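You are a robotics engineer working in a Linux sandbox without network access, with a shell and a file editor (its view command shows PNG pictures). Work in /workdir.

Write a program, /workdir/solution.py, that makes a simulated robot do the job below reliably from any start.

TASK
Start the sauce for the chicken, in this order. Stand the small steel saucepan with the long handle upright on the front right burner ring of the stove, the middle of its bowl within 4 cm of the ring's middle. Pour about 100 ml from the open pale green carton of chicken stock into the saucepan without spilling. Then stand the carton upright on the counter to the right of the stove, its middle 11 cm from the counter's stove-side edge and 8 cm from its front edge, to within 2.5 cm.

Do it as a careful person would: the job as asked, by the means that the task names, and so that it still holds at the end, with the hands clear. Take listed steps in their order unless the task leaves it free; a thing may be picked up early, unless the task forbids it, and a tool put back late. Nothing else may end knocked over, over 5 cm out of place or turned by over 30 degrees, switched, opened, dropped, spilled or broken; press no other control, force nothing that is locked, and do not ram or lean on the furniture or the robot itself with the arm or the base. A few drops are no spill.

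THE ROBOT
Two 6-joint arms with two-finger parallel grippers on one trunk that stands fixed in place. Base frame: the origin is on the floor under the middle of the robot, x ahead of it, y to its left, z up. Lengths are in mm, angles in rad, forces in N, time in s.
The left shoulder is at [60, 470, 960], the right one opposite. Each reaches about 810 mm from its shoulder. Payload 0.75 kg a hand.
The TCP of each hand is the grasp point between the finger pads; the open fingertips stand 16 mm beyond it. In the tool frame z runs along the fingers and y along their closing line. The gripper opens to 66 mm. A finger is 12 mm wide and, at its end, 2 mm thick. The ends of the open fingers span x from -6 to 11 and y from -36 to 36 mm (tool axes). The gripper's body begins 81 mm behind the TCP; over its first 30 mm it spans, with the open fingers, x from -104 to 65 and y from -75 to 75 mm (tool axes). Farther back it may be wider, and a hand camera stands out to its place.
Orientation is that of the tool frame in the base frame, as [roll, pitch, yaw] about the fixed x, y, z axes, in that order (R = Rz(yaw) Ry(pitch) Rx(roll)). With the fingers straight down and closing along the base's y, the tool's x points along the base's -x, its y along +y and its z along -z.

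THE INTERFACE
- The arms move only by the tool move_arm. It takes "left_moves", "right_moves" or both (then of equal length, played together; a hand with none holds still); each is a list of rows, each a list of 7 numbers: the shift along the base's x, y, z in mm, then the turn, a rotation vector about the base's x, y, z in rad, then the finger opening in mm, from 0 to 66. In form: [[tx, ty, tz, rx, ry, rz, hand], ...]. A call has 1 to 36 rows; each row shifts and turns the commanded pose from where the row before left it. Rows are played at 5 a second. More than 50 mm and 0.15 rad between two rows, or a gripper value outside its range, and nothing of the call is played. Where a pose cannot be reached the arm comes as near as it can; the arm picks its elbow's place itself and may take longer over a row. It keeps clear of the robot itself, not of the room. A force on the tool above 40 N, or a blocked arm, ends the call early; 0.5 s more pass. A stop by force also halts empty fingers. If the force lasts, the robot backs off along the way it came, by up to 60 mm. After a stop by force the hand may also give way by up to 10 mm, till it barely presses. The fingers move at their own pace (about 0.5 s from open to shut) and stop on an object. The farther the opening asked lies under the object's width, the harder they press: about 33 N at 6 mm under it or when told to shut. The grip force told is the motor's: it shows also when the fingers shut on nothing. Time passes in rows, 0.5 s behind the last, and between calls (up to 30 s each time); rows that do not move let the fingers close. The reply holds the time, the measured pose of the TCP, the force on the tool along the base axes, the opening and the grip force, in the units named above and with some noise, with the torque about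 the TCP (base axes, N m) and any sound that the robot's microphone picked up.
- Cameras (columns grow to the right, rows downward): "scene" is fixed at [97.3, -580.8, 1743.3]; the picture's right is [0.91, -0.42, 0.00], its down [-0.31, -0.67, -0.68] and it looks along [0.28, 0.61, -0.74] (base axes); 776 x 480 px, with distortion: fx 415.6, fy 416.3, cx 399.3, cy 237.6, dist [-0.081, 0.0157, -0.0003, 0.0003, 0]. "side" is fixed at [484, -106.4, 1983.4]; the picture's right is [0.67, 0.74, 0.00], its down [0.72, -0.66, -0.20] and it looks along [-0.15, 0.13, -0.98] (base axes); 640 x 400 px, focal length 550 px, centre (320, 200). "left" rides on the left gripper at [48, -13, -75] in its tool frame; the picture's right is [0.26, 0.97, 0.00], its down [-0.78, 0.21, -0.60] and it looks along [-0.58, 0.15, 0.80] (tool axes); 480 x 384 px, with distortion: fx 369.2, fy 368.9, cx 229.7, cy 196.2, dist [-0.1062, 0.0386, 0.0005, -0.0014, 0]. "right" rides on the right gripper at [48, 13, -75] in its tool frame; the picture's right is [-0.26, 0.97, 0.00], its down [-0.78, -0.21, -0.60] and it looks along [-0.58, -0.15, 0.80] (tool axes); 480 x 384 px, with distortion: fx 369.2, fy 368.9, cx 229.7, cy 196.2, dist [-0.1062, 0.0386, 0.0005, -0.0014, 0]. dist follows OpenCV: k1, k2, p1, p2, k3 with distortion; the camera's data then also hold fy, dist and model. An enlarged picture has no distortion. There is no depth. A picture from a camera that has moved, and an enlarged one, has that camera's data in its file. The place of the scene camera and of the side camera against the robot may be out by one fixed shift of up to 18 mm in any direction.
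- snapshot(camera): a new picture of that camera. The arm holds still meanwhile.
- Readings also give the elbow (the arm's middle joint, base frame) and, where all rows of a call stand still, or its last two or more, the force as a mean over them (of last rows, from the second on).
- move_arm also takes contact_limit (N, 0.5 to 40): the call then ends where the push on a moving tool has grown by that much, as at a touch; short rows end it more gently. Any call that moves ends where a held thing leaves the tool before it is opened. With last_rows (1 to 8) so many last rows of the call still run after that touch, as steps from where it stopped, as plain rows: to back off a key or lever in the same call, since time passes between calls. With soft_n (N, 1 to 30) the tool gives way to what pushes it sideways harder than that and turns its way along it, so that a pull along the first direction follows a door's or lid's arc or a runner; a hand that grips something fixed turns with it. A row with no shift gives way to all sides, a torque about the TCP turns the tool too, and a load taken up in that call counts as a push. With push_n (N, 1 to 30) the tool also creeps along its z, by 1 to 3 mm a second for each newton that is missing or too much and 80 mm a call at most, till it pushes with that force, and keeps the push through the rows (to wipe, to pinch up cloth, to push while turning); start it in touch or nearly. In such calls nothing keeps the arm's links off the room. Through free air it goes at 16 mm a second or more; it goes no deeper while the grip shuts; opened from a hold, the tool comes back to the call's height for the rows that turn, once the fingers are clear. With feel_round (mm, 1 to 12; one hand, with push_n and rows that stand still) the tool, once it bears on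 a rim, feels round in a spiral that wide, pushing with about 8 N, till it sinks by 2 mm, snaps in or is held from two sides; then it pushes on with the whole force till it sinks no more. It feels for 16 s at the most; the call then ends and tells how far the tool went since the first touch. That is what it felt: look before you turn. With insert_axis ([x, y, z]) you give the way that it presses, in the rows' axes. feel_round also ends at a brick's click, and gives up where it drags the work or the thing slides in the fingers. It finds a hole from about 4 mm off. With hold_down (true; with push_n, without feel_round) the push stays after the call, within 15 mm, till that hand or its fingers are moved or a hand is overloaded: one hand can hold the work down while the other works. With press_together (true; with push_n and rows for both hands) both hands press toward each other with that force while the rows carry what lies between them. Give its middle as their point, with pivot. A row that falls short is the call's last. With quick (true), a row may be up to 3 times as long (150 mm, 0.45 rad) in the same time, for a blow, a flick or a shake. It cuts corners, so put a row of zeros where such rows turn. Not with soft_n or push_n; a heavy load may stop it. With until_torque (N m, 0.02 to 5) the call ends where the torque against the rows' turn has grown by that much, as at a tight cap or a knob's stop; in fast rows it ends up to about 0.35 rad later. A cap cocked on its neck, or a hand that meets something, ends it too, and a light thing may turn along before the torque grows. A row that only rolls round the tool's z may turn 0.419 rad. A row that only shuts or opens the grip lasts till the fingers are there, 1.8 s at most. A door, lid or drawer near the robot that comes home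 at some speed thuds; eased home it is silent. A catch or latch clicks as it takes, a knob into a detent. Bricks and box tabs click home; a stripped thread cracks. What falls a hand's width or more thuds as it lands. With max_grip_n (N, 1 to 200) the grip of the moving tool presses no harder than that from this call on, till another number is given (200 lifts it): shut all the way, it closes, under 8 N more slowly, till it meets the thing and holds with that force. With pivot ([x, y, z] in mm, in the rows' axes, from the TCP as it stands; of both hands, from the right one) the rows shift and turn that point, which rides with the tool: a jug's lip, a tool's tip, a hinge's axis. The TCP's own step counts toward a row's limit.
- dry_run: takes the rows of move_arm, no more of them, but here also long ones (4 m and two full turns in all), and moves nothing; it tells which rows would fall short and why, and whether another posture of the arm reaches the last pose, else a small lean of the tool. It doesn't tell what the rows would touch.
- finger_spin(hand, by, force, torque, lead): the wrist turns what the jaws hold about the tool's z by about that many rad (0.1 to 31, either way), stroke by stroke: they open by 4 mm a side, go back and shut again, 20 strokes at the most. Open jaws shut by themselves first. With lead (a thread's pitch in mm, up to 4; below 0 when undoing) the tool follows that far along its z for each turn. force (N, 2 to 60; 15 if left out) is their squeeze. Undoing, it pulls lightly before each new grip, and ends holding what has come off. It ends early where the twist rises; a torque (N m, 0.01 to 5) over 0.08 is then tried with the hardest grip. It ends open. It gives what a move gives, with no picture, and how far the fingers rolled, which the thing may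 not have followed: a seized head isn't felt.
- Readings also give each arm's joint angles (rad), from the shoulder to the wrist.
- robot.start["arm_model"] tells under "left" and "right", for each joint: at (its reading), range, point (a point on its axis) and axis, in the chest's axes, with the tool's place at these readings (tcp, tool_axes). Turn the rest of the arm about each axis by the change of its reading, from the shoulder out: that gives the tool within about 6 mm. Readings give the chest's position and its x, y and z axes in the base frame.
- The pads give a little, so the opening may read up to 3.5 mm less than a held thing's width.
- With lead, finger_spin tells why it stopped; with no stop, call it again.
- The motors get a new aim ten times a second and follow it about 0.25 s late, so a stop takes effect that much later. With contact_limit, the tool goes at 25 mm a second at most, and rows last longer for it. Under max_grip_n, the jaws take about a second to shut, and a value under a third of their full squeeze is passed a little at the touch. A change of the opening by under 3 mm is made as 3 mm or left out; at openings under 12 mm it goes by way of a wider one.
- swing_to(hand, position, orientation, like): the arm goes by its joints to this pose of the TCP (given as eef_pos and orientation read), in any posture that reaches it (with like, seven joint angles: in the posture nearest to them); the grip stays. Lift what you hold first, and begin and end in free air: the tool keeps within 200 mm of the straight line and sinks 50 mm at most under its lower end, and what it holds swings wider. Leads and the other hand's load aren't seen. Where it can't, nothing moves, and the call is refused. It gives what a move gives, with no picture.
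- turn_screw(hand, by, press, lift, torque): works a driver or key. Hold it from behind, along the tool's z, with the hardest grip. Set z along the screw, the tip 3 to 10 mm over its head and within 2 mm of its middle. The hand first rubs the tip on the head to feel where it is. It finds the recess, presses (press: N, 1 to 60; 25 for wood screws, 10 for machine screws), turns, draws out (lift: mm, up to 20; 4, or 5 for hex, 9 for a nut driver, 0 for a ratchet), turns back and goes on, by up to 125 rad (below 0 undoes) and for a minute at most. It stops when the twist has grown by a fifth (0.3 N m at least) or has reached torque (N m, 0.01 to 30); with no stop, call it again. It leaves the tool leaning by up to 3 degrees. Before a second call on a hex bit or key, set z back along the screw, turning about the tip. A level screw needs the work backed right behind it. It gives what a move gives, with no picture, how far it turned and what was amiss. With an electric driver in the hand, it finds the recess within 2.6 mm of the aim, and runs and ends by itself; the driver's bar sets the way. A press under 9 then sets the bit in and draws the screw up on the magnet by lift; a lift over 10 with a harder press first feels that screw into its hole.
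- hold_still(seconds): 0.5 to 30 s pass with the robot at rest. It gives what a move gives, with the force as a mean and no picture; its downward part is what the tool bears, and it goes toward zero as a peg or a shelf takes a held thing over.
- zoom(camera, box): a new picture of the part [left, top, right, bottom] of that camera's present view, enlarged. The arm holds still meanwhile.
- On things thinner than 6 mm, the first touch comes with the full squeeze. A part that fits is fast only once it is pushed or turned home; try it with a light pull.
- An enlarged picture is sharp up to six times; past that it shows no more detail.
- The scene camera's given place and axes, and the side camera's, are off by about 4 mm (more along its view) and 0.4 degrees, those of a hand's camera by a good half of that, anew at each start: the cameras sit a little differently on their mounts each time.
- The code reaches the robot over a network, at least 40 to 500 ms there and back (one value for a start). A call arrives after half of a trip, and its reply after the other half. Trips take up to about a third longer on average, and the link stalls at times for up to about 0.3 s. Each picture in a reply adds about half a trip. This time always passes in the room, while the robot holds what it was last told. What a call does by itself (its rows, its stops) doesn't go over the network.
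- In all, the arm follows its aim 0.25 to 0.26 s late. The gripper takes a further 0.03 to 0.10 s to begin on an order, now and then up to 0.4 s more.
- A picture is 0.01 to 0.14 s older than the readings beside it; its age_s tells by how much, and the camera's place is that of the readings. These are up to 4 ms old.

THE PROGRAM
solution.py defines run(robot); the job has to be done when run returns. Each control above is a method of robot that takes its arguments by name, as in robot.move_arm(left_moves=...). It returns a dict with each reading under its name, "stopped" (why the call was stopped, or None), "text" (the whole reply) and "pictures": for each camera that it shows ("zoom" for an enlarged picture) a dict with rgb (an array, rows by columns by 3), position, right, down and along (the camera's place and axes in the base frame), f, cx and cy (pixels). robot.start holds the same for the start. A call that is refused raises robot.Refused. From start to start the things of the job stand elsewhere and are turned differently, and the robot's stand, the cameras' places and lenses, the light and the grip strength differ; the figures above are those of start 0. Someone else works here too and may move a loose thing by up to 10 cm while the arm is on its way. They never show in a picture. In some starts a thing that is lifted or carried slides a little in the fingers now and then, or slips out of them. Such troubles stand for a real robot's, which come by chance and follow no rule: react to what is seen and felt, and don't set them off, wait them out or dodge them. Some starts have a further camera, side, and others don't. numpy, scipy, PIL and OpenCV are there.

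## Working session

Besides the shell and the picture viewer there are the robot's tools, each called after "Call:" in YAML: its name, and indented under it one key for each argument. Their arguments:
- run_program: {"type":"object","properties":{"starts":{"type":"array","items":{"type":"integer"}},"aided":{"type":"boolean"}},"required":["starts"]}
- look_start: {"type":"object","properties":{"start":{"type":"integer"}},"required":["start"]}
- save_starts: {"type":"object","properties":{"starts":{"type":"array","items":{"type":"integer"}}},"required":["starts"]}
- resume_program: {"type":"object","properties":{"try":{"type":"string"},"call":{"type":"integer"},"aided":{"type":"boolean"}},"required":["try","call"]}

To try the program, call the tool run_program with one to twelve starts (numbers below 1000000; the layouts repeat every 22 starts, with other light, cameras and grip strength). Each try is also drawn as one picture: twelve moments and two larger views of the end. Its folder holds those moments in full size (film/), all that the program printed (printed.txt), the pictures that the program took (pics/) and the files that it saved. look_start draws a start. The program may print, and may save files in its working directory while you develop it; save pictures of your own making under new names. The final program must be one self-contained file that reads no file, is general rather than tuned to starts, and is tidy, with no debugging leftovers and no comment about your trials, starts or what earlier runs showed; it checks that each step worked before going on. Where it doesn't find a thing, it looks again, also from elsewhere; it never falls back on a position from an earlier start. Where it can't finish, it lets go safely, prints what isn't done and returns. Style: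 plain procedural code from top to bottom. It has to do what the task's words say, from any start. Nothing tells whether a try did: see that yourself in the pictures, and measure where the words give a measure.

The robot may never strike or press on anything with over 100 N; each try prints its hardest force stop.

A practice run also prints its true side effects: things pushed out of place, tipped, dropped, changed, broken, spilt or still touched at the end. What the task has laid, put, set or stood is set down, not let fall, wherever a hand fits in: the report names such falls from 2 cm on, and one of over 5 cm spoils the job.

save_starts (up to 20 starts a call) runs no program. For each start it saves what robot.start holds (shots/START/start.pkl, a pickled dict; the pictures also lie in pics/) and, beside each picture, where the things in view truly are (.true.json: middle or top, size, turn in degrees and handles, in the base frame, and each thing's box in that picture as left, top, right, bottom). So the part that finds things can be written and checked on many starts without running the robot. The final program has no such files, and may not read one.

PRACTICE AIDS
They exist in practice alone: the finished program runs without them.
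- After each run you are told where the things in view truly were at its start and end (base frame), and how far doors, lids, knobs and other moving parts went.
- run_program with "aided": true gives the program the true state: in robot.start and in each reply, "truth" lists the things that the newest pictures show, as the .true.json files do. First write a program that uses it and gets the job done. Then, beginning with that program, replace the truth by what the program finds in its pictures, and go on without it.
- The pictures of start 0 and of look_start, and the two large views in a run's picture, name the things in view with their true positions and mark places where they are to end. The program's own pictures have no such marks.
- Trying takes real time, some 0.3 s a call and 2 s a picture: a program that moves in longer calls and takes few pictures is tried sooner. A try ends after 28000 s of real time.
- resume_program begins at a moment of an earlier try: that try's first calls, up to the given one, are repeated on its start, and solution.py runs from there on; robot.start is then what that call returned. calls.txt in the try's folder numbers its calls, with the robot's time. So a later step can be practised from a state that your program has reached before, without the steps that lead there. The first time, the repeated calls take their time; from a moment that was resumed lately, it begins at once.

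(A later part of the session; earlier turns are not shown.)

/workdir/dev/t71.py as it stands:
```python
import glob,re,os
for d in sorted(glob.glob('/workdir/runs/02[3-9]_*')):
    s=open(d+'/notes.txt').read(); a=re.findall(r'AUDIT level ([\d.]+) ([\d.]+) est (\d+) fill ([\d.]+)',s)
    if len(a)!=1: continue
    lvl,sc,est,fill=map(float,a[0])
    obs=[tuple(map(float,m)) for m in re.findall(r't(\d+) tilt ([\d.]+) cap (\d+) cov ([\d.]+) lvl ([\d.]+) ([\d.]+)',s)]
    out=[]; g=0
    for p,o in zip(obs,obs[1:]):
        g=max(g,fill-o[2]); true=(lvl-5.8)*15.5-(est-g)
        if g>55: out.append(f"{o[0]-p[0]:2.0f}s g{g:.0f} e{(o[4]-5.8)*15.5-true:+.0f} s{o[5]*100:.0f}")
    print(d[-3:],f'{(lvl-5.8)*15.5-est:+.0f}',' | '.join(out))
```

```bash
cd /workdir && cat src/p3_vision.py src/p5_find.py
```

```text
# ---------------------------------------------------------------- pictures

def camera_pose(picture):
    u, _, vt = np.linalg.svd(np.column_stack([picture[k] for k in ("right", "down", "along")]))
    result = pose(picture["position"])
    result[:3, :3] = u @ vt
    return result


def project(view, points):
    seen = apply(np.linalg.inv(view["eye"]), points)
    x, y = np.moveaxis(np.clip(seen[..., :2] / np.maximum(seen[..., 2:], 5), -1.5, 1.5), -1, 0)
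    k1, k2, p1, p2, k3 = view.get("dist", np.zeros(5))
    r2 = x * x + y * y
    k = 1 + r2 * (k1 + r2 * (k2 + r2 * k3))
    u = view["cx"] + view["f"] * (x * k + 2 * p1 * x * y + p2 * (r2 + 2 * x * x))
    v = view["cy"] + view.get("fy", view["f"]) * (y * k + p1 * (r2 + 2 * y * y) + 2 * p2 * x * y)
    return np.stack([u, v], -1) - 0.5


def sample(image, pixels):
    """The image's values at any array of pixel places; zero outside it."""
    flat = np.asarray(pixels, np.float32).reshape(-1, 2)
    padded = np.pad(flat, ((0, -len(flat) % 2048), (0, 0))).reshape(-1, 2048, 2)
    values = cv2.remap(image, padded, None, cv2.INTER_LINEAR).reshape(-1, *image.shape[2:])
    return values[:len(flat)].reshape(*pixels.shape[:-1], *image.shape[2:])


def finger_hull(side, opening):
    inner = opening / 2 - 2
    return np.array([(x, side * (inner + y), z) for z, xs, ys in
                     ((18, (-3, 12), (0, 6)), (-45, (-16, 30), (0, 30))) for x in xs for y in ys])


def as_view(camera, picture):
    """A picture with its camera's corrected pose, and the part that the fingers leave free."""
    view = dict(picture, camera=camera, eye=camera_pose(picture) @ state["correction"][camera])
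    view["image"] = cv2.GaussianBlur(picture["rgb"].astype(np.float32), (0, 0), 0.8)
    view["free"] = np.ones(picture["rgb"].shape[:2], np.float32)
    view["pivot"] = view["eye"][:3, 3]
    if camera in SHOULDER:
        tool = camera_pose(picture) @ np.linalg.inv(state["mount"][camera])
        view["pivot"] = tool[:3, 3]
        for side in (-1, 1):
            hull = project(view, apply(tool, finger_hull(side, opening_now(camera))))
            cv2.fillConvexPoly(view["free"], cv2.convexHull(hull.astype(np.int32)), 0)
    return view


def look(camera, points=None):
    """A new picture; with points, an enlarged one of the part that holds them."""
    robot = state["robot"]
    if points is not None:
        whole = robot.start["pictures"][camera]
        eye = camera_pose(whole) if camera == "scene" else tool_now(camera) @ state["mount"][camera]
        pixels = project(dict(whole, eye=eye @ state["correction"][camera]), points)
        size = whole["rgb"].shape[1::-1]
        low, high = np.clip(pixels.min(0), 0, size), np.clip(pixels.max(0), 0, size)
        if (high - low).min() > 20:
            reply = robot.zoom(camera=camera, box=[int(v) for v in (*low, *high)])
            return as_view(camera, reply["pictures"]["zoom"])
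    return as_view(camera, robot.snapshot(camera=camera)["pictures"][camera])


# ---------------------------------------------------------------- fitting outlines to pictures
# A guess has seven numbers: an upright thing's place and yaw, and the turn by which the camera
# (for a hand's camera, the whole hand) is off its reading.

def guess_of(where, error=(0, 0, 0)):
    return np.r_[where[:3, 3], yaw_of(where), error]


def pose_of(guess):
    return pose(guess[:3], Z * guess[3])


def eye_in(view, guess):
    """The camera's pose in the frame of the guessed thing."""
    eye = pose(view["pivot"], guess[4:]) @ pose(-view["pivot"]) @ view["eye"]
    return np.linalg.inv(pose_of(guess)) @ eye


def as_read(guess, offset):
    """The reading at which the hand truly has the pose `offset` in the guessed thing's frame."""
    return stepped(pose_of(guess) @ offset, np.zeros(3), -guess[4:])


def drawn(view, guesses, points):
    """The pixels of a thing's points for each guess."""
    guesses = np.atleast_2d(guesses)
    undo = Rotation.from_rotvec(-guesses[:, 4:])
    axes = (undo * Rotation.from_rotvec(guesses[:, 3:4] * Z)).as_matrix()
    origin = undo.apply(guesses[:, :3] - view["pivot"]) + view["pivot"]
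    return project(view, points @ axes.transpose(0, 2, 1) + origin[:, None])


def direction_field(view, thin):
    """At each pixel the doubled angle of its edge, or thin bright line, times its clearness."""
    if ("field", thin) not in view:
        image = np.sqrt(view["image"] + 10)
        if thin:
            xx, yy, xy = (cv2.Sobel(image.mean(-1), -1, *d) for d in ((2, 0), (0, 2), (1, 1)))
            weight = (xx + yy < 0) / (np.hypot(xx - yy, 2 * xy) + 1)
            field = np.dstack([xx - yy, 2 * xy]) * weight[..., None]
        else:
            gx, gy = (cv2.Sobel(image, -1, *d) for d in ((1, 0), (0, 1)))
            xx, yy, xy = (gx * gx).sum(-1), (gy * gy).sum(-1), (gx * gy).sum(-1)
            field = np.dstack([yy - xx, -2 * xy]) / (xx + yy + 6)[..., None]
        view["field", thin] = field * view["free"][..., None]
    return view["field", thin]


def agreement(view, outline, guesses, blur, every=1):
    """How well, from -1 to 1, the outline runs along the picture's edges for each guess."""
    field = cv2.GaussianBlur(direction_field(view, outline is ring_outline), (0, 0), max(blur, 0.7))
    curves = [curve[::every] for curve in outline(eye_in(view, guesses.mean(0))[:3, 3])]
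    inner = np.concatenate([np.arange(len(curve)) > 0 for curve in curves])[1:]
    scores = []
    for part in np.array_split(guesses, len(guesses) // 1000 + 1):
        pixels = drawn(view, part, np.vstack(curves)).astype(np.float32)
        u, v = np.moveaxis(unit(np.diff(pixels, axis=1)[:, inner]), -1, 0)
        edges = sample(field, pixels[:, 1:][:, inner])
        scores.append((edges[..., 0] * (u * u - v * v) + edges[..., 1] * 2 * u * v).mean(1))
    return np.concatenate(scores)


def search(view, outline, expected, spread, count=2500):
    """The guess near the expected one that fits best, by narrowing down a cloud of guesses."""
    random, points = np.random.default_rng(0), np.vstack(outline(eye_in(view, expected)[:3, 3]))
    moved = drawn(view, expected + np.diag(spread), points) - drawn(view, expected, points)
    unsure = np.median(np.linalg.norm(moved, axis=-1), axis=1).max()
    guesses = expected + spread * random.normal(size=(count, 7))
    for step in 0.12 * 0.62 ** np.arange(7):
        merit = agreement(view, outline, guesses, step * unsure)
        merit *= np.exp(-0.01 * (((guesses - expected) / spread) ** 2).sum(1))
        best = guesses[np.argsort(-merit)[:count // 25]]
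        mixed = random.choice(best, (3, count // 2))
        scatter = 0.35 * (mixed[1] - mixed[2]) + step * spread * random.normal(size=mixed[0].shape)
        guesses = np.vstack([best, mixed[0] + scatter])
    return best[0]


def trace(view, pixels, reach, thin):
    """Search across a drawn curve for the edge, or the thin bright line, that it stands for."""
    normal = unit(np.gradient(pixels, axis=0)) @ [[0, 1], [-1, 0]]
    offsets = np.arange(-reach - 3, reach + 3.1, 0.5)
    across = pixels[:, None] + offsets[:, None] * normal[:, None]
    colour, free = sample(view["image"], across), sample(view["free"], across) > 0.99
    if thin:
        grey = colour.mean(-1)
        strength = 2 * np.maximum(grey[:, 6:-6] - np.maximum(grey[:, :-12], grey[:, 12:]), 0)
    else:
        strength = np.linalg.norm(colour[:, 8:-4] - colour[:, 4:-8], axis=-1)
    strength, offsets = np.sqrt(strength) * (free[:, :-12] & free[:, 12:]), offsets[6:-6]
    backed = strength + 2 * gaussian_filter1d(strength, 2, axis=0, mode="nearest")
    best = (backed * np.exp(-0.25 * (offsets / reach) ** 2)).argmax(1).clip(1, len(offsets) - 2)
    before, peak, after = (strength[np.arange(len(best)), best + k] for k in (-1, 0, 1))
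    fine = np.clip(0.5 * (after - before) / np.maximum(2 * peak - before - after, 1e-3), -1, 1)
    in_view = free[:, free.shape[1] // 2]
    found = pixels + normal * (offsets[best] + 0.5 * fine)[:, None]
    return found, normal, np.clip(peak ** 2 / 12 - 0.3, 0, 1) * in_view, in_view


def refine(view, outline, guess, expected, spread):
    """Lay an outline exactly on the edges near it; also gives the share of it that lies on one."""
    for reach in (4, 3, 2):
        curves = outline(eye_in(view, guess)[:3, 3])
        traced = [trace(view, drawn(view, guess, curve)[0], reach, outline is ring_outline)
                  for curve in curves]
        found, normal, weight, in_view = map(np.concatenate, zip(*traced))

        def gaps(guess):
            return ((drawn(view, guess, np.vstack(curves))[0] - found) * normal).sum(1)

        for scale in (reach / 2, reach / 3):
            trust = 0.5 * weight / np.hypot(1, gaps(guess) / scale)
            guess = least_squares(lambda g: np.r_[trust * gaps(g), (g - expected) / spread], guess,
                                  x_scale=spread, max_nfev=4).x
    (u, v), edges = normal.T, sample(direction_field(view, outline is ring_outline), found)
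    along = edges[:, 0] * (v * v - u * u) - edges[:, 1] * 2 * u * v
    on_edge = (np.abs(gaps(guess)) < 1.3) & (along > 0.35)
    return guess, on_edge.sum() / max(in_view.sum(), 0.4 * len(in_view))


def locate(view, outline, expected, spread):
    """The best guess within about `spread` of the expected one, and its share on edges."""
    spread = np.maximum(spread, 1e-5)
    return refine(view, outline, search(view, outline, expected, spread), expected, spread)


def likely_places(view, outline, cue, middle, half, yaws, count):
    """The best few separate guesses from a sweep over a patch of the worktop."""
    step = 5.
    xs, ys = (np.array_split(np.arange(m - h, m + h + 1, step), 4) for m, h in zip(middle, half))
    tiles = [np.array([(x, y, WORKTOP, yaw, 0, 0, 0) for x in some_xs for y in some_ys])
             for some_xs, some_ys, yaw in itertools.product(xs, ys, yaws)]
    blur = 0.4 * step * view["f"] / np.linalg.norm(view["eye"][:3, 3] - (*middle, WORKTOP))
    scores = np.concatenate([agreement(view, outline, tile, blur, every=2) + 0.3 * cue(view, tile)
                             for tile in tiles])
    guesses, chosen = np.vstack(tiles), []
    for _ in range(count):
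        chosen.append(guesses[scores.argmax()])
        scores[np.linalg.norm(guesses[:, :2] - chosen[-1][:2], axis=1) < 16] = -1
    return chosen


# ---------------------------------------------------------------- outlines, as seen from `eye`

def line(a, b, n):
    return np.array(a, float) + np.linspace(0.04, 0.96, n)[:, None] * np.subtract(b, a)


def arc(radius, height, n, middle=0., half=3.1):
    t = middle + np.linspace(-half, half, n)
    return np.column_stack([radius * np.cos(t), radius * np.sin(t), np.full(n, height)])


def ring_outline(eye):
    return [arc(radius, 0, int(0.8 * radius)) + (x, y, 0) for x, y, radius in RINGS]


def rim_outline(eye):
    return [arc(PAN_RADIUS, PAN_HEIGHT, 90), arc(WALL_RADIUS, WALL_TOP, 90)]


def handle_outline(eye):
    axis = line((100, 0, handle_height(100)), (HANDLE_END, 0, handle_height(HANDLE_END)), 40)
    across = HANDLE_RADIUS * unit(np.cross(axis[-1] - axis[0], eye - axis[0]))
    return [axis + across, axis - across]


def pan_outline(eye):
    return rim_outline(eye) + handle_outline(eye)


def carton_outline(eye):
    """The carton's silhouette, and the mouth of its spout."""
    corners = CARTON_HALF * [(1, 1), (-1, 1), (-1, -1), (1, -1)]
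    facing = [eye[1] > CARTON_HALF[1], eye[0] < -CARTON_HALF[0],
              eye[1] < -CARTON_HALF[1], eye[0] > CARTON_HALF[0]]
    curves = [arc(SPOUT_RADIUS, SPOUT_TOP, 24)] if eye[2] > SPOUT_TOP + 15 else []
    for k in range(4):
        a, b = corners[k], corners[(k + 1) % 4]
        if facing[k]:
            curves.append(line((*a, 0), (*b, 0), 12))
        if facing[k] != (eye[2] > CARTON_HEIGHT):
            curves.append(line((*a, CARTON_HEIGHT), (*b, CARTON_HEIGHT), 24))
        if facing[k] != facing[k - 1]:
            curves.append(line((*a, 0), (*a, CARTON_HEIGHT), 40))
    return curves


def top_outline(eye):
    """The far edges of the carton's top and its whole spout, from the hand that holds it."""
    corners = [(x, y, CARTON_HEIGHT) for x, y in CARTON_HALF * [(-1, 1), (1, 1), (1, -1), (-1, -1)]]
    toward, distance = np.arctan2(eye[1], eye[0]), max(np.hypot(*eye[:2]), SPOUT_OUTSIDE)
    sides = arc(SPOUT_OUTSIDE, SPOUT_TOP, 2, toward, np.arccos(SPOUT_OUTSIDE / distance))
    return ([line(a, b, 24) for a, b in zip(corners, corners[1:])]
            + [line(side - 11 * Z, side, 10) for side in sides]
            + [arc(SPOUT_OUTSIDE, SPOUT_TOP, 40)]
            + [arc(SPOUT_FLANGE, CARTON_HEIGHT, 30, toward, 1.8)])


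def finger_outline(eye):
    """The right hand's open fingers, in its tool frame."""
    far, near = 1 - OPEN / 2, 1 + OPEN / 2
    edges = [((9.7, far, 16), (20.7, far, -20), 30), ((9.7, near, 16), (17, near + 9.6, -15), 25)]
    for y in (far, near):
        edges += [((9.7, y, 16), (-0.5, y, 16), 10), ((-0.5, y, 16), (-10.7, y, -35), 40)]
    return [line(*edge) for edge in edges]


# ---------------------------------------------------------------- finding things

def spread_in(view, yaw=0.):
    """How far a guess may be off; a hand's camera is less sure of its pose than the fixed one."""
    if view["camera"] == "scene":
        return np.array([4, 4, 2, yaw, 0.001, 0.001, 0.001])
    return np.array([9, 9, 7, yaw, 0.04, 0.04, 0.02])


def box(where, half, height):
    corners = itertools.product((-half[0], half[0]), (-half[1], half[1]), (0, height))
    return apply(where, list(corners))


def brightness(view, guesses, points):
    """The picture's brightness at a thing's points for each guess; negative where out of sight."""
    pixels = drawn(view, guesses, points)
    return np.where(sample(view["free"], pixels) > 0.99, sample(view["image"], pixels).mean(-1), -1)


def no_cue(view, guesses):
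    return 0


def bare_steel(view, guesses):
    """From 0 to 1, along how much of the pan's rim the picture is clearly brighter inside."""
    inside, outside = (brightness(view, guesses, arc(r, PAN_HEIGHT, 60)) for r in (62, 88))
    seen = np.minimum(inside, outside) >= 0
    return (seen & (inside > 1.25 * outside + 8)).sum(1) / np.maximum(seen.sum(1), 20)


def dark_mouth(view, guesses):
    """From 0 to 1, how much darker the mouth of the carton's spout is than the top all round it."""
    mouth = brightness(view, guesses, arc(4, SPOUT_TOP - 3, 6)).min(1)
    top = np.sort(brightness(view, guesses, arc(22, CARTON_HEIGHT, 16)), axis=1)[:, 2]
    return np.maximum(top - mouth, 0) / (top + 20) * (mouth >= 0)


# Each fit takes a close picture. It gives that, a better guess, and a mark: at least 1 if good.

def fit_stove(camera, guess):
    view = look(camera, apply(pose_of(guess), np.vstack(ring_outline(None)) * 1.15))
    spread = np.maximum(spread_in(view), [8, 8, 10, 0, 0.007, 0.007, 0.007])
    guess, share = locate(view, ring_outline, guess, spread)
    return view, guess, share / 0.3


def fit_pan(camera, guess):
    """The handle is sought all round the rim, with a leaning towards where the guess has it."""
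    view = look(camera, box(pose_of(guess), (HANDLE_END, HANDLE_END), PAN_HEIGHT))
    guess, _ = locate(view, rim_outline, guess, spread_in(view))
    turns = np.arange(240) * 1.5 * DEG
    turned = guess + np.outer(turns, np.eye(7)[3])
    scores = [agreement(view, handle_outline, part, 1.5) for part in np.split(turned, 12)]
    best = np.argmax(np.concatenate(scores) + 0.13 * (np.cos(turns) > 0.95))
    guess, share = locate(view, pan_outline, turned[best], spread_in(view, 0.02))
    return view, guess, (share + 0.35 * bare_steel(view, guess)[0]) / 0.83


def fit_carton(camera, guess):
    view = look(camera, box(pose_of(guess), CARTON_HALF + 30, SPOUT_TOP + 20))
    guess, share = locate(view, carton_outline, guess, spread_in(view, 0.12))
    return view, guess, (share + 0.4 * dark_mouth(view, guess)[0]) / 0.83


def lookouts(target):
    """Names cameras to search with, and takes the hands to one viewpoint after another."""
    yield "scene"
    for hand, heading in (("right", 10), ("left", -50), ("right", 40), ("left", -15)):
        headings = heading + np.array([0, -20, 20])
        q = plan_view(hand, target, headings, (50, 40, 60), (340, 420, 520, 680))
        if q is not None:
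            travel(hand, q)
            yield hand
            draw_back()
    yield "scene"


def find(name):
    """Search the part of the worktop where a thing can be, and note where it stands."""
    last_seen, state[name] = state[name], None
    last_yaw = 0 if last_seen is None else yaw_of(last_seen)
    outline, cue, fit, yaws, middle, half = {
        "stove": (ring_outline, no_cue, fit_stove, [0], (550, -50), (250, 550)),
        "pan": (rim_outline, bare_steel, fit_pan, [last_yaw], (0, 160), (200, 360)),
        "carton": (carton_outline, dark_mouth, fit_carton, np.arange(0, 180, 15) * DEG,
                   (-40, -240), (150, 200))}[name]
    patch = standing(*middle, 0) if name == "stove" else on_stove(middle)
    for camera in lookouts(patch[:3, 3] + Z * 70):
        view = look(camera, box(patch, np.add(half, 50), SPOUT_TOP))
        guesses, fits = likely_places(view, outline, cue, patch[:2, 3], half, yaws, 4), []
        if last_seen is not None:
            guesses.insert(1, guess_of(last_seen))
        for guess in guesses:
            view, guess, mark = fit(camera, guess)
            as_expected = last_seen is not None and apart(pose_of(guess), last_seen) < 30
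            fits.append((view, guess, mark + 0.15 * as_expected))
            if mark > 1.2:
                break
        view, guess, mark = max(fits, key=lambda found: found[2])
        if mark >= 1:
            state[name] = standing(*guess[:2], guess[3])
            if camera == "scene" and name == "stove":
                eye = state[name] @ eye_in(view, guess)
                state["correction"][camera] = np.linalg.inv(camera_pose(view)) @ eye
            elif camera == "scene":
                sight = guess[:3] + Z * PAN_HEIGHT - view["eye"][:3, 3]
                state[name][:2, 3] += sight[:2] * (WORKTOP - guess[2]) / sight[2]
            return
    raise Trouble(f"the {name} is not to be seen")


def take_bearings():
    """Measure the stove with the right hand, so that the fixed camera agrees with the arm."""
    places = []
    for heading in (50, 15, 80, -15):
        target, headings = apply(state["stove"], (0, 50, 0)), heading + np.array([0, -12, 12])
        q = plan_view("right", target, headings, (55, 65, 45), (350, 400, 460))
        if q is not None and len(places) < 2:
            travel("right", q)
            guess, share = locate(look("right"), ring_outline, guess_of(state["stove"]),
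                                  [14, 14, 7, 0, 0.05, 0.05, 0.03])
            if share > 0.4:
                places.append(guess[:2])
    if places:
        shift = pose((*np.mean(places, axis=0) - state["stove"][:2, 3], 0))
        eye = camera_pose(state["robot"].start["pictures"]["scene"])
        correction = state["correction"]
        correction["scene"] = np.linalg.inv(eye) @ shift @ eye @ correction["scene"]
        state["stove"] = shift @ state["stove"]
    draw_back()


def calibrate_right_camera():
    """Find how the camera sits on its mount from where it sees its own fingers."""
    mount = state["mount"]["right"]
    view = as_view("right", state["robot"].start["pictures"]["right"])
    view.update(eye=mount, pivot=mount[:3, 3], free=np.ones_like(view["free"]))
    spread = [2.2, 2.2, 2.2, 0, 0.004, 0.004, 0.004]
    guess, share = locate(view, finger_outline, np.zeros(7), spread)
    if share > 0.45:
        state["correction"]["right"] = np.linalg.inv(mount) @ eye_in(view, guess)
```

```bash
cd /workdir && cat src/p4_plan.py src/p6_handle.py
```

```text
# ---------------------------------------------------------------- choosing views, grips and ways
# An approach is a list of tool poses in a thing's frame. From the first two the hand looks at the
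# thing, then it comes straight down; the last is the grip.

def plan_view(hand, target, headings, slopes, distances, obstacles=()):
    """A posture from which the hand's camera looks at a point; earlier choices are preferred."""
    obstacles = surroundings() + list(obstacles)
    above_fingers = turn(np.cross(unit((0.03, -0.12, 1)), Z)) @ np.linalg.inv(state["mount"][hand])
    options = []
    for choice in itertools.product(*map(enumerate, (headings, slopes, distances))):
        ranks, (heading, slope, distance) = zip(*choice)
        sight = pose(target, Z * heading * DEG) @ turn(Y * (90 + slope) * DEG) @ pose(-Z * distance)
        for roll in np.arange(-3, 4) * 0.5:
            q = joints_for(hand, sight @ turn(Z * (roll - np.pi / 2)) @ above_fingers)
            if q is not None:
                cost = 0.3 * sum(ranks) + 0.15 * abs(roll) + 6 * max(0, 0.25 - ease(q[None]))
                options.append((cost, q))
    for _, q in sorted(options, key=lambda option: option[0]):
        if arm_clearance(hand, [q], obstacles) > 30:
            return q
    return None


def handle_approaches():
    """Approaches to the pan's handle with their costs; a slanting grip lets the pan droop least.

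    After repeated trouble the costs are shaken up, so that the hand comes from elsewhere.
    """
    approaches, chance = [], np.random.default_rng(state["troubles"])
    for pitch, roll, flip in itertools.product((45, 55, 30, 15, 0, -15, -30, -45),
                                               (0, -15, 15, -30, 30), (0, 180)):
        if flip or pitch >= 30:
            grip = (pose((HANDLE_GRIP, 0, handle_height(HANDLE_GRIP)), X * roll * DEG)
                    @ turn(Y * (180 + pitch) * DEG) @ pose(Z * 5, Z * flip * DEG))
            cost = abs(abs(pitch) - 43) / 50 + abs(roll) / 40
            cost += np.clip(state["troubles"] - 1, 0, 3) * 0.4 * chance.random()
            approaches.append((cost, [pose(Z * z) @ grip for z in (104, 59, 0)]))
    return approaches


def carton_approaches():
    """Approaches to the top of the carton's wide faces, with their costs."""
    approaches = []
    for (cost, pitch, x), (extra, back, side) in itertools.product(
            ((0, 50, 10), (0.4, 65, 10), (0.8, 80, 10), (0.5, 45, 16), (1.2, 40, 22)),
            ((0, -50, 30), (0, -50, -30), (0.3, -20, 30), (0.3, -20, -30), (0.6, 10, 0))):
        grip = pose((x, 0, 137), Y * (90 + pitch) * DEG)
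        shifts = (back, side, 80), (-4, 0, 55), (0, 0, 0)
        approaches.append((cost + extra, [pose(shift) @ grip for shift in shifts]))
    return approaches


def pouring_grip():
    return pose((-12, 0, 100), Y * 108 * DEG)


def tilted_carton(tilt):
    """The carton's pose, from a spot in the pan, as it tilts to its left; its lip leads the way."""
    angles = np.array([0, 25, 45, 55, 65, 80]) * DEG
    back = np.interp(tilt, angles, [125, 75, 24, 12, 8, 5])
    height = np.interp(tilt, angles, [210, 210, 202, 192, 180, 160])
    return pose((0, -back, height), -X * tilt) @ pose((0, -SPOUT_RADIUS, -SPOUT_TOP))


def pouring_goals(pan):
    """The easiest ways to pour, each as a cost and the carton's poses as it tilts."""
    obstacles = surroundings(but=("carton", "pan")) + [pan_blocks(pan)]
    grip, goals = pouring_grip(), []
    off_middle = (0, (0, 0, 0)), (0.6, (-12, -10, 0)), (1.6, (-26, -20, 0))
    for heading, (cost, shift) in itertools.product(np.arange(-48, 80, 6), off_middle):
        spot = standing(*pan[:2, 3], heading * DEG) @ pose(shift)
        places = [spot @ tilted_carton(tilt * DEG) for tilt in range(0, 113, 8)]
        qs = joints_along("right", [place @ grip for place in places])
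        if qs is not None:
            gap = min(arm_clearance("right", qs, obstacles),
                      load_clearance(places, carton_balls(), obstacles))
            if gap > 6:
                goals.append((cost + 8 * max(0, 0.4 - ease(qs)) + max(0, 25 - gap) / 8, places))
    return sorted(goals, key=lambda goal: goal[0])[:5]


def standing_goals(place, costs, rise):
    """Goals at a place in the stove's frame, for yaws in degrees with their costs."""
    return [(cost, [pose(Z * z) @ on_stove(place, yaw * DEG) for z in (0, rise / 2, rise)])
            for yaw, cost in costs]


def way_between(start, end, turned, lead, bow):
    """Poses of a lifted thing: with lead 1 it turns first, with -1 last; it bows to the robot."""
    way = []
    for s in np.linspace(0, 1, 17):
        spin, shift = s + lead * min(s, 1 - s), s - lead * min(s, 1 - s)
        x, y = start[:2, 3] + shift * (end - start)[:2, 3] - (bow * np.sin(np.pi * s), 0)
        way.append(standing(x, y, yaw_of(start) + spin * turned, WORKTOP + LIFT))
    return way


def plan_move(name, starts, approaches, goals, hands=("right",), q=None):
    """The easiest way to take a thing from one of its poses to one of the goals; None if none."""
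    balls = pan_balls() if name == "pan" else carton_balls()
    obstacles, ways = surroundings(but=[name], worktop=False), []
    for start, (cost, ending), lead, bow in itertools.product(starts, goals, (0, 1, -1), (0, 40)):
        at_first = load_clearance([pose(Z * LIFT) @ start], balls, obstacles)
        for turned in (yaw_of(ending[0]) - yaw_of(start)) % (2 * np.pi) - np.array([0, 2 * np.pi]):
            if abs(turned) < 4.2:
                way = way_between(start, ending[0], turned, lead, bow)
                gap = load_clearance(way, balls, obstacles)
                if gap > min(12, at_first - 2):
                    extra = 0.1 * abs(turned) + bow / 200 + max(0, 45 - gap) / 30
                    ways.append((cost + extra, start, way, ending))
    options = []
    for hand, first, (cost, approach) in itertools.product(hands, starts, approaches):
        qs = joints_along(hand, through([first @ p for p in approach[:1] + approach], 40, 0.2), q)
        if qs is not None:
            options += [(cost + way_cost, hand, approach, qs, start, way, ending)
                        for way_cost, start, way, ending in ways if start is first]
    obstacles, best = surroundings(but=[name]), None
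    for cost, hand, approach, qs, start, way, ending in sorted(options, key=lambda o: o[0]):
        if best and cost >= best["cost"]:
            break
        if joints_for(hand, ending[0] @ approach[-1], qs[-1]) is None:
            continue
        onward = joints_along(hand, [place @ approach[-1] for place in way + ending], qs[-1])
        if onward is not None:
            qs = np.vstack([qs, onward])
            gap = arm_clearance(hand, qs, obstacles)
            cost += 8 * max(0, 0.25 - ease(qs)) + max(0, 35 - gap) / 15 + max(0, 10 - gap) / 3
            if gap > -6 and not (best and cost >= best["cost"]):
                best = dict(cost=cost, name=name, hand=hand, approach=approach, qs=qs,
                            start=start, way=way, ending=ending)
    return best


def both_ways_round(carton):
    return [carton, carton @ turn(Z * np.pi)]


def plan_pan_to_ring():
    """The handle is left out of the pouring arm's way, and over the stove if it can be.

    On a ring at the end of that arm's reach, the pan stands a little towards it. A pan that is
    too hard to take there in one go is first brought nearer.
    """
    to_arm = (SHOULDER["right"] - state["stove"][:3, 3])[:2]
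    place = unit(to_arm) * np.interp(np.linalg.norm(to_arm), (740, 790), (0, 12))
    yaws = []
    for yaw in (75, 90, 110, 130, 150, 170, 190):
        in_the_way = not pouring_goals(on_stove(place, (yaw + 10) * DEG))
        yaws.append((yaw, abs(yaw - 105) / 120 + 3 * in_the_way))
    goals = standing_goals(place, yaws, 50)
    if apart(state["pan"], on_stove(PAN_STAGE)) > 30:
        goals += standing_goals(PAN_STAGE, [(yaw_of(state["pan"]) / DEG, 4.5)], 50)
    return plan_move("pan", [state["pan"]], handle_approaches(), goals, SHOULDER)


def plan_pouring(carton, goals):
    approaches = [(cost, poses + [pouring_grip()]) for cost, poses in carton_approaches()]
    return plan_move("carton", both_ways_round(carton), approaches, goals)


def plan_carton_to_stage(goals):
    """To a pose at the counter's corner from which the carton can be taken for pouring.

    That should hold even if it comes to stand a little turned. Its present yaw has not served.
    """
    yaws = np.arange(-36, 73, 12)
    pours = [plan_pouring(on_stove(CARTON_STAGE, yaw * DEG), goals) for yaw in yaws]
    costs = np.convolve([pour["cost"] if pour else 12 for pour in pours], np.ones(3) / 3, "valid")
    costs += 1.5 * (np.abs(np.sin(yaws[1:-1] * DEG - yaw_of(state["carton"]))) < 0.2)
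    choices = [(yaw, cost) for yaw, cost, pour in zip(yaws[1:], costs, pours[1:]) if pour]
    return plan_move("carton", both_ways_round(state["carton"]), carton_approaches(),
                     standing_goals(CARTON_STAGE, choices, 55))


def plan_carton_to_place(starts, approaches, rise, q=None):
    yaws = [(yaw, abs(yaw) / 150) for yaw in range(-45, 106, 15)]
    return plan_move("carton", starts, approaches, standing_goals(CARTON_PLACE, yaws, rise), q=q)


# ---------------------------------------------------------------- taking and setting down

def line_up(plan):
    """Bring the hand over the thing by its own camera; gives its place as the arm has it."""
    name, hand, approach = plan["name"], plan["hand"], plan["approach"]
    outline, least, within = {"pan": (pan_outline, 0.42, 4),
                              "carton": (carton_outline, 0.55, 1.5)}[name]
    guess, spread = guess_of(plan["start"]), np.array([10, 10, 5, 0.05, 0.04, 0.04, 0.02])
    for k, hover in enumerate(approach[:1] + approach[1:2] * 4):
        move(hand, [as_read(guess, hover)])
        settle(hand, as_read(guess, hover))
        guess, share = locate(look(hand), outline, guess, spread)
        if share < least or apart(pose_of(guess), plan["start"]) > 30:
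            raise Trouble(f"the {name} is not where it was")
        guess[2] = np.clip(guess[2], WORKTOP - 10, WORKTOP + 10)
        spread = np.array([5, 5, 3, 0.02, 0.015, 0.015, 0.01])
        miss, spin = step_between(tool_now(hand), as_read(guess, hover))
        if k and abs(miss @ pose_of(guess)[:3, 1]) < within and abs(spin[2]) < within / 60:
            break
    return guess


def take(plan):
    """Grip the thing and lift it; note how it sits in the hand and how far the reading is off."""
    name, hand, approach = plan["name"], plan["hand"], plan["approach"]
    least, most = (4, 20) if name == "pan" else (50, 62)
    travel(hand, plan["qs"][0])
    guess = line_up(plan)
    state["rise"][hand] = approach[1][2, 3] - approach[-1][2, 3]
    for offset in approach[2:]:
        tool = as_read(guess, offset)
        arrived = follow(hand, tool, 7., 0.05)
        settle(hand, tool, within=3., tries=2)
        if not arrived or np.linalg.norm(step_between(tool_now(hand), tool)[0]) > 9:
            raise Trouble(f"the fingers did not come down beside the {name}")
    if not least < set_grip(hand, 0) < most:
        raise Trouble(f"the fingers did not close on the {name}")
    bias = np.clip(guess[:2] - plan["start"][:2, 3], -16, 16)
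    state["load"] = dict(name=name, hand=hand, least=least, bias=pose((*bias, 0)),
                         grip=np.linalg.inv(standing(*guess[:2], guess[3])) @ tool_now(hand),
                         seat=approach[-1], slid=0., marks=None)
    if np.allclose(approach[-1], pouring_grip()):
        state["load"]["marks"] = print_marks(held_view())
    for _ in range(4):
        carry(plan["way"][:1])
        if load_now()[2, 3] > WORKTOP + LIFT / 2:
            return
    raise Trouble(f"the {name} does not come up")


def load_now():
    load = state["load"]
    return np.linalg.inv(load["bias"]) @ tool_now(load["hand"]) @ np.linalg.inv(load["grip"])


def tilt_now():
    return np.arccos(load_now()[2, 2])


def holding():
    return state["load"] is not None and opening_now(state["load"]["hand"]) > state["load"]["least"]


def held_view():
    """A picture from the holding hand, with the camera's pose in the thing's frame as taken."""
    hand, seat = state["load"]["hand"], state["load"]["seat"]
    eye = seat @ state["mount"][hand] @ state["correction"][hand]
    return dict(look(hand), eye=eye, pivot=seat[:3, 3])


def print_marks(view):
    """Distinct spots of the print on the carton's near face: their heights and their looks."""
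    step = 0.25
    ys, zs = np.meshgrid(np.arange(-28, 28, step), np.arange(0, CARTON_HEIGHT, step))
    pixels = project(view, np.dstack([np.full_like(ys, -CARTON_HALF[0]), ys, zs]))
    face = np.log1p(sample(view["image"], pixels).mean(-1) / 15)
    detail = np.clip(128 + 300 * (face - cv2.GaussianBlur(face, (0, 0), 8)), 0, 255)
    in_view = cv2.erode(np.uint8(face > 0), np.ones((15, 15)))
    spots, looks = cv2.SIFT_create().detectAndCompute(np.uint8(detail), in_view)
    return (step * np.array([spot.pt[1] for spot in spots]), looks) if len(spots) > 20 else None


def slide_seen(view):
    """How far the carton has slid down since it was taken; None if the picture does not tell.

    The pouring grip shows its print; a grip at the top shows its spout once it hangs low.
    """
    before = state["load"]["marks"]
    if before is None:
        guess, share = locate(view, top_outline, guess_of(pose((5, 0, -28))),
                              [5, 1.5, 10, 0.04, 0.012, 0.04, 0.012])
        return -guess[2] if share > 0.5 and guess[2] < -20 else None
    now = print_marks(view)
    pairs = cv2.BFMatcher().knnMatch(before[1], now[1], 2) if now else []
    drops = np.array([before[0][best.queryIdx] - now[0][best.trainIdx]
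                      for best, second in pairs if best.distance < 0.8 * second.distance])
    alike = np.abs(drops[:, None] - drops) < 2
    votes = alike.sum(1)
    return np.median(drops[alike[votes.argmax()]]) if votes.max(initial=0) > 15 else None


def check_grip():
    """Make sure that the thing is still held, and allow for a slide of the carton from now on.

    The pouring grip has room for a long slide, most of which is kept for the pour itself.
    """
    load = state["load"]
    if not holding():
        raise Trouble(f"the {load['name']} slipped out of the fingers")
    slid = slide_seen(held_view()) if load["name"] == "carton" else None
    if slid is not None and abs(slid - load["slid"]) > 2:
        load.update(slid=slid, grip=pose(Z * (slid - load["slid"])) @ load["grip"])
        allowed = 48 if load["marks"] and state["poured"] > ENOUGH_ML else 18
        if slid > allowed and tilt_now() < 0.1:
            raise Trouble("the carton has slid down in the fingers")


def carry(places, mm=10., rad=0.06, exactly=False):
    """Take the held thing through poses, in short calls with a check of the grip after each."""
    load = state["load"]
    path = through([load_now()] + places, mm, rad)
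    for first in range(0, len(path), 4):
        tools = [load["bias"] @ place @ load["grip"] for place in path[first:first + 4]]
        arrived = move(load["hand"], tools, 1.5 * mm, 1.5 * rad)
        check_grip()
        if not arrived:
            raise Trouble(f"the {load['name']} met something on its way")
    if exactly:
        settle(load["hand"], load["bias"] @ places[-1] @ load["grip"], within=2.5)


def set_down():
    """Lower the held thing until the hand sinks no more, then ease the pressure.

    The pan goes no lower than it stood, because a push on its handle would tip it.
    """
    hand, step = state["load"]["hand"], 4
    lowest = 3 if state["load"]["name"] == "pan" else -25
    heights = [load_now()[2, 3] - WORKTOP]
    while heights[-1] > lowest and holding() and move(hand, [pose(-step * Z) @ tool_now(hand)]):
        heights.append(load_now()[2, 3] - WORKTOP)
        patience = 3 if heights[-1] < 5 else 7
        if len(heights) > patience and heights[-1 - patience] - heights[-1] < 4:
            break
    lag = step * (len(heights) - 1) - (heights[0] - heights[-1])
    if lag > 14:
        move(hand, [pose(Z * (lag - 12)) @ tool_now(hand)], mm=8)
    state[state["load"]["name"]] = standing(*load_now()[:2, 3], yaw_of(load_now()))


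def let_go():
    """Set down whatever is held, open the hands and lift them clear."""
    if holding():
        set_down()
    state["load"] = None
    for hand in SHOULDER:
        before, rise = tool_now(hand), state["rise"][hand]
        if state["grip"][hand] < OPEN:
            set_grip(hand, OPEN)
        if rise:
            follow(hand, pose(Z * (rise + 8)) @ before, 10., 0.06)
        state["rise"][hand] = 0


def shift_thing(plan, what):
    if plan is None:
        raise Trouble(f"there is no way to take {what}")
    take(plan)
    carry(plan["way"], exactly=True)
    let_go()
```

```bash
cd /workdir && export OMP_NUM_THREADS=1 && python3 dev/t71.py; cat dev/t64.py; python3 dev/t64.py | tail -30; ls runs | tail -14; ls runs/024_start90 runs/024_start90/pics | head -30
```

```text
t57 +2  7s g75 e-31 s20 | 14s g97 e-6 s18
t70 -7  6s g71 e-70 s19 |  5s g84 e-46 s24 | 13s g97 e-25 s45
t78 +8  6s g65 e-79 s24 |  6s g80 e-32 s29 | 14s g101 e-3 s21
t80 +0  6s g66 e-73 s52 |  6s g86 e-40 s42 | 13s g96 e-6 s21
t81 +5  7s g79 e-72 s26 | 15s g79 e+3 s25 | 15s g92 e-4 s24 | 16s g97 e-3 s26
t82 -15  7s g61 e-12 s34 |  7s g84 e-23 s12 | 14s g93 e-4 s14 | 14s g93 e+2 s15 | 14s g105 e-10 s15
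t83 -2  7s g59 e-64 s19 |  7s g86 e-10 s18 | 14s g90 e-5 s22 | 14s g101 e-3 s21
t85 +0  6s g73 e-23 s14 |  5s g79 e-11 s18 | 14s g93 e+3 s21 | 13s g103 e-7 s23
t87 -25  7s g63 e+8 s32 |  8s g91 e-16 s16 | 14s g91 e-7 s17 | 14s g99 e-6 s18
t88 +2  5s g67 e-60 s33 |  5s g76 e-84 s28 | 14s g92 e-10 s15 | 13s g94 e-9 s16
t89 -18  7s g58 e-6 s33 |  8s g73 e-52 s24 |  8s g80 e+3 s15 | 14s g108 e-3 s15
101 +15  6s g84 e-49 s26 | 15s g85 e-10 s18 | 14s g92 e-10 s19 | 16s g92 e-4 s20 | 14s g100 e-6 s20
103 +13  8s g66 e-35 s12 |  8s g88 e-38 s33 | 15s g88 e-13 s19 | 15s g92 e-11 s19 | 15s g96 e-9 s20
t77 +7  6s g59 e-29 s17 |  6s g77 e-7 s18 | 15s g95 e-10 s24
t90 +10  7s g63 e-79 s22 |  7s g89 e-37 s28 | 14s g93 e-10 s22 | 14s g96 e-4 s23
t91 +10  7s g74 e-72 s23 |  7s g90 e-32 s38 | 16s g90 e-10 s19 | 15s g92 e-6 s19 | 15s g92 e-3 s18 | 13s g101 e-6 s19
t92 +21  7s g76 e-20 s23 | 15s g90 e-15 s18 | 16s g92 e-14 s17 | 15s g100 e-10 s16
t93 +10  8s g87 e-48 s29 | 16s g88 e-15 s22 | 15s g89 e-6 s23 | 16s g95 e-6 s23
t94 +4  6s g67 e-16 s10 |  5s g92 e-29 s27 | 14s g101 e-10 s16
t95 +4  6s g81 e-29 s28 | 13s g88 e-8 s21 | 13s g95 e-6 s20
t96 -10  6s g78 e-74 s23 | 15s g88 e-10 s20 | 15s g94 e-10 s20 | 15s g94 e-3 s22 | 15s g113 e-7 s28
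t97 -6  7s g69 e-70 s21 |  6s g80 e-59 s16 | 15s g91 e-2 s15 | 16s g105 e-3 s17
t98 +6  6s g66 e-31 s24 |  6s g87 e-27 s36 | 14s g87 e-3 s26 | 13s g103 e-19 s38
import glob,re,os,numpy as np,pickle
rows=[]
for d in sorted(glob.glob('/workdir/runs/019_*')+glob.glob('/workdir/runs/020_*')+glob.glob('/workdir/runs/02[2-9]_*')):
    nm=os.path.basename(d)
    if nm in('020_start57','020_start85') or not os.path.exists(d+'/notes.txt'): continue
    s=open(d+'/notes.txt').read(); a=re.findall(r'AUDIT level ([\d.]+) ([\d.]+) est (\d+) fill ([\d.]+)',s)
    if len(a)!=1: continue
    lvl,sc,est,fill=map(float,a[0]); true=fill+((lvl-5.8)*15.5-est)
    head=s.split(' gone ')[0]
    obs=[tuple(map(float,m)) for m in re.findall(r't(\d+) tilt ([\d.]+) cap (\d+) cov ([\d.]+) .*? prev (\d+)',head)]
    steps=[]
    for o,p in zip(obs,obs[1:]):
        if 18<p[0]-o[0]<26 and o[3]>=0.03: steps.append((min(o[2],p[2]),o[3],p[3]))
    rows.append((nm,true,fill,steps))
    print(nm,f'{lvl:4.1f} err {fill-true:5.1f}',' | '.join(f'{true-c:4.0f} {a:.2f} {b:.2f}' for c,a,b in steps))
pickle.dump(rows,open('/workdir/dev/fills.pkl','wb'))
020_start64 12.6 err  -4.4   16 0.13 0.59 |   37 0.73 0.88
020_start72 13.2 err  -9.7   24 0.28 0.69 |   44 0.97 1.00
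020_start73 11.8 err   8.0    3 0.13 0.24 |   19 0.50 0.90
020_start74 12.4 err   2.7    8 0.05 0.04 |   27 0.49 0.79
020_start75 11.6 err  11.1    7 0.41 0.09 |   20 0.65 0.91
020_start84 12.2 err  -0.2   26 0.59 0.76
022_start85 11.2 err  18.3   -6 0.14 0.21 |    4 0.45 0.65 |   25 0.81 0.95
023_start57 12.2 err  -2.2   15 0.23 0.22 |   19 0.64 0.50 |   38 0.77 0.94
023_start70 11.6 err   7.1    5 0.15 0.04 |   21 0.57 0.75
023_start78 12.8 err  -7.5   19 0.10 0.31 |   43 0.70 0.94
023_start80 12.0 err  -0.1   10 0.06 0.05 |   14 0.27 0.13 |   27 0.53 0.62 |   48 0.93 1.00
023_start81 12.4 err  -5.3   17 0.06 0.05 |   34 0.57 0.64 |   57 0.96 1.00
023_start82 11.6 err  15.1  -11 0.05 0.03 |   -4 0.11 0.15 |   15 0.52 0.36 |   24 0.62 0.75
023_start83 12.2 err   1.8   15 0.36 0.32 |   33 0.53 0.65 |   48 0.92 1.00
023_start85 12.4 err  -0.3   11 0.07 0.16 |   23 0.52 0.55 |   37 0.77 0.85
023_start87 10.6 err  24.6  -14 0.03 0.01 |    9 0.35 0.21 |   27 0.70 0.82
023_start88 12.0 err  -2.1   13 0.04 0.03 |   27 0.31 0.34 |   34 0.63 0.81
023_start89 11.6 err  18.1   -7 0.03 0.05 |    5 0.42 0.28 |   21 0.78 0.80
024_start101 13.2 err -14.7   18 0.10 0.08 |   29 0.34 0.38 |   49 0.71 0.92
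024_start103 12.8 err -12.5   26 0.25 0.20 |   39 0.67 0.65 |   54 0.99 1.00
024_start77 12.4 err  -7.3    2 0.09 0.12 |    6 0.22 0.13 |   12 0.35 0.22 |   27 0.52 0.61 |   53 0.99 1.00
024_start90 12.6 err -10.4   14 0.18 0.13 |   34 0.53 0.63 |   51 0.97 1.00
024_start91 13.0 err  -9.6    5 0.05 0.04 |   15 0.23 0.22 |   42 0.61 0.77
024_start92 13.6 err -20.9   25 0.17 0.05 |   50 0.58 0.82
024_start93 12.6 err -10.4   29 0.44 0.42 |   47 0.86 0.97
024_start94 12.6 err  -4.4    9 0.10 0.04 |   28 0.43 0.81
024_start95 12.2 err  -4.2   11 0.26 0.30 |   48 0.89 1.00
024_start96 12.4 err   9.7  -21 0.04 0.02 |   -5 0.30 0.17 |   21 0.55 0.73
024_start97 12.2 err   5.8    0 0.14 0.16 |   13 0.34 0.49 |   17 0.57 0.65 |   36 1.00 1.00
024_start98 12.8 err  -5.5    7 0.03 0.03 |   34 0.56 0.89
023_start88
023_start89
024_start101
024_start103
024_start77
024_start90
024_start91
024_start92
024_start93
024_start94
024_start95
024_start96
024_start97
024_start98
runs/024_start90:
calls.txt
film
film.png
log.pkl
notes.txt
pics
printed.txt
solution.py

runs/024_start90/pics:
000_left.json
000_left.png
000_right.json
000_right.png
000_scene.json
000_scene.png
000_side.json
000_side.png
005_zoom.json
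005_zoom.png
006_zoom.json
006_zoom.png
011_right.json
011_right.png
017_right.json
017_right.png
022_zoom.json
022_zoom.png
023_zoom.json
```

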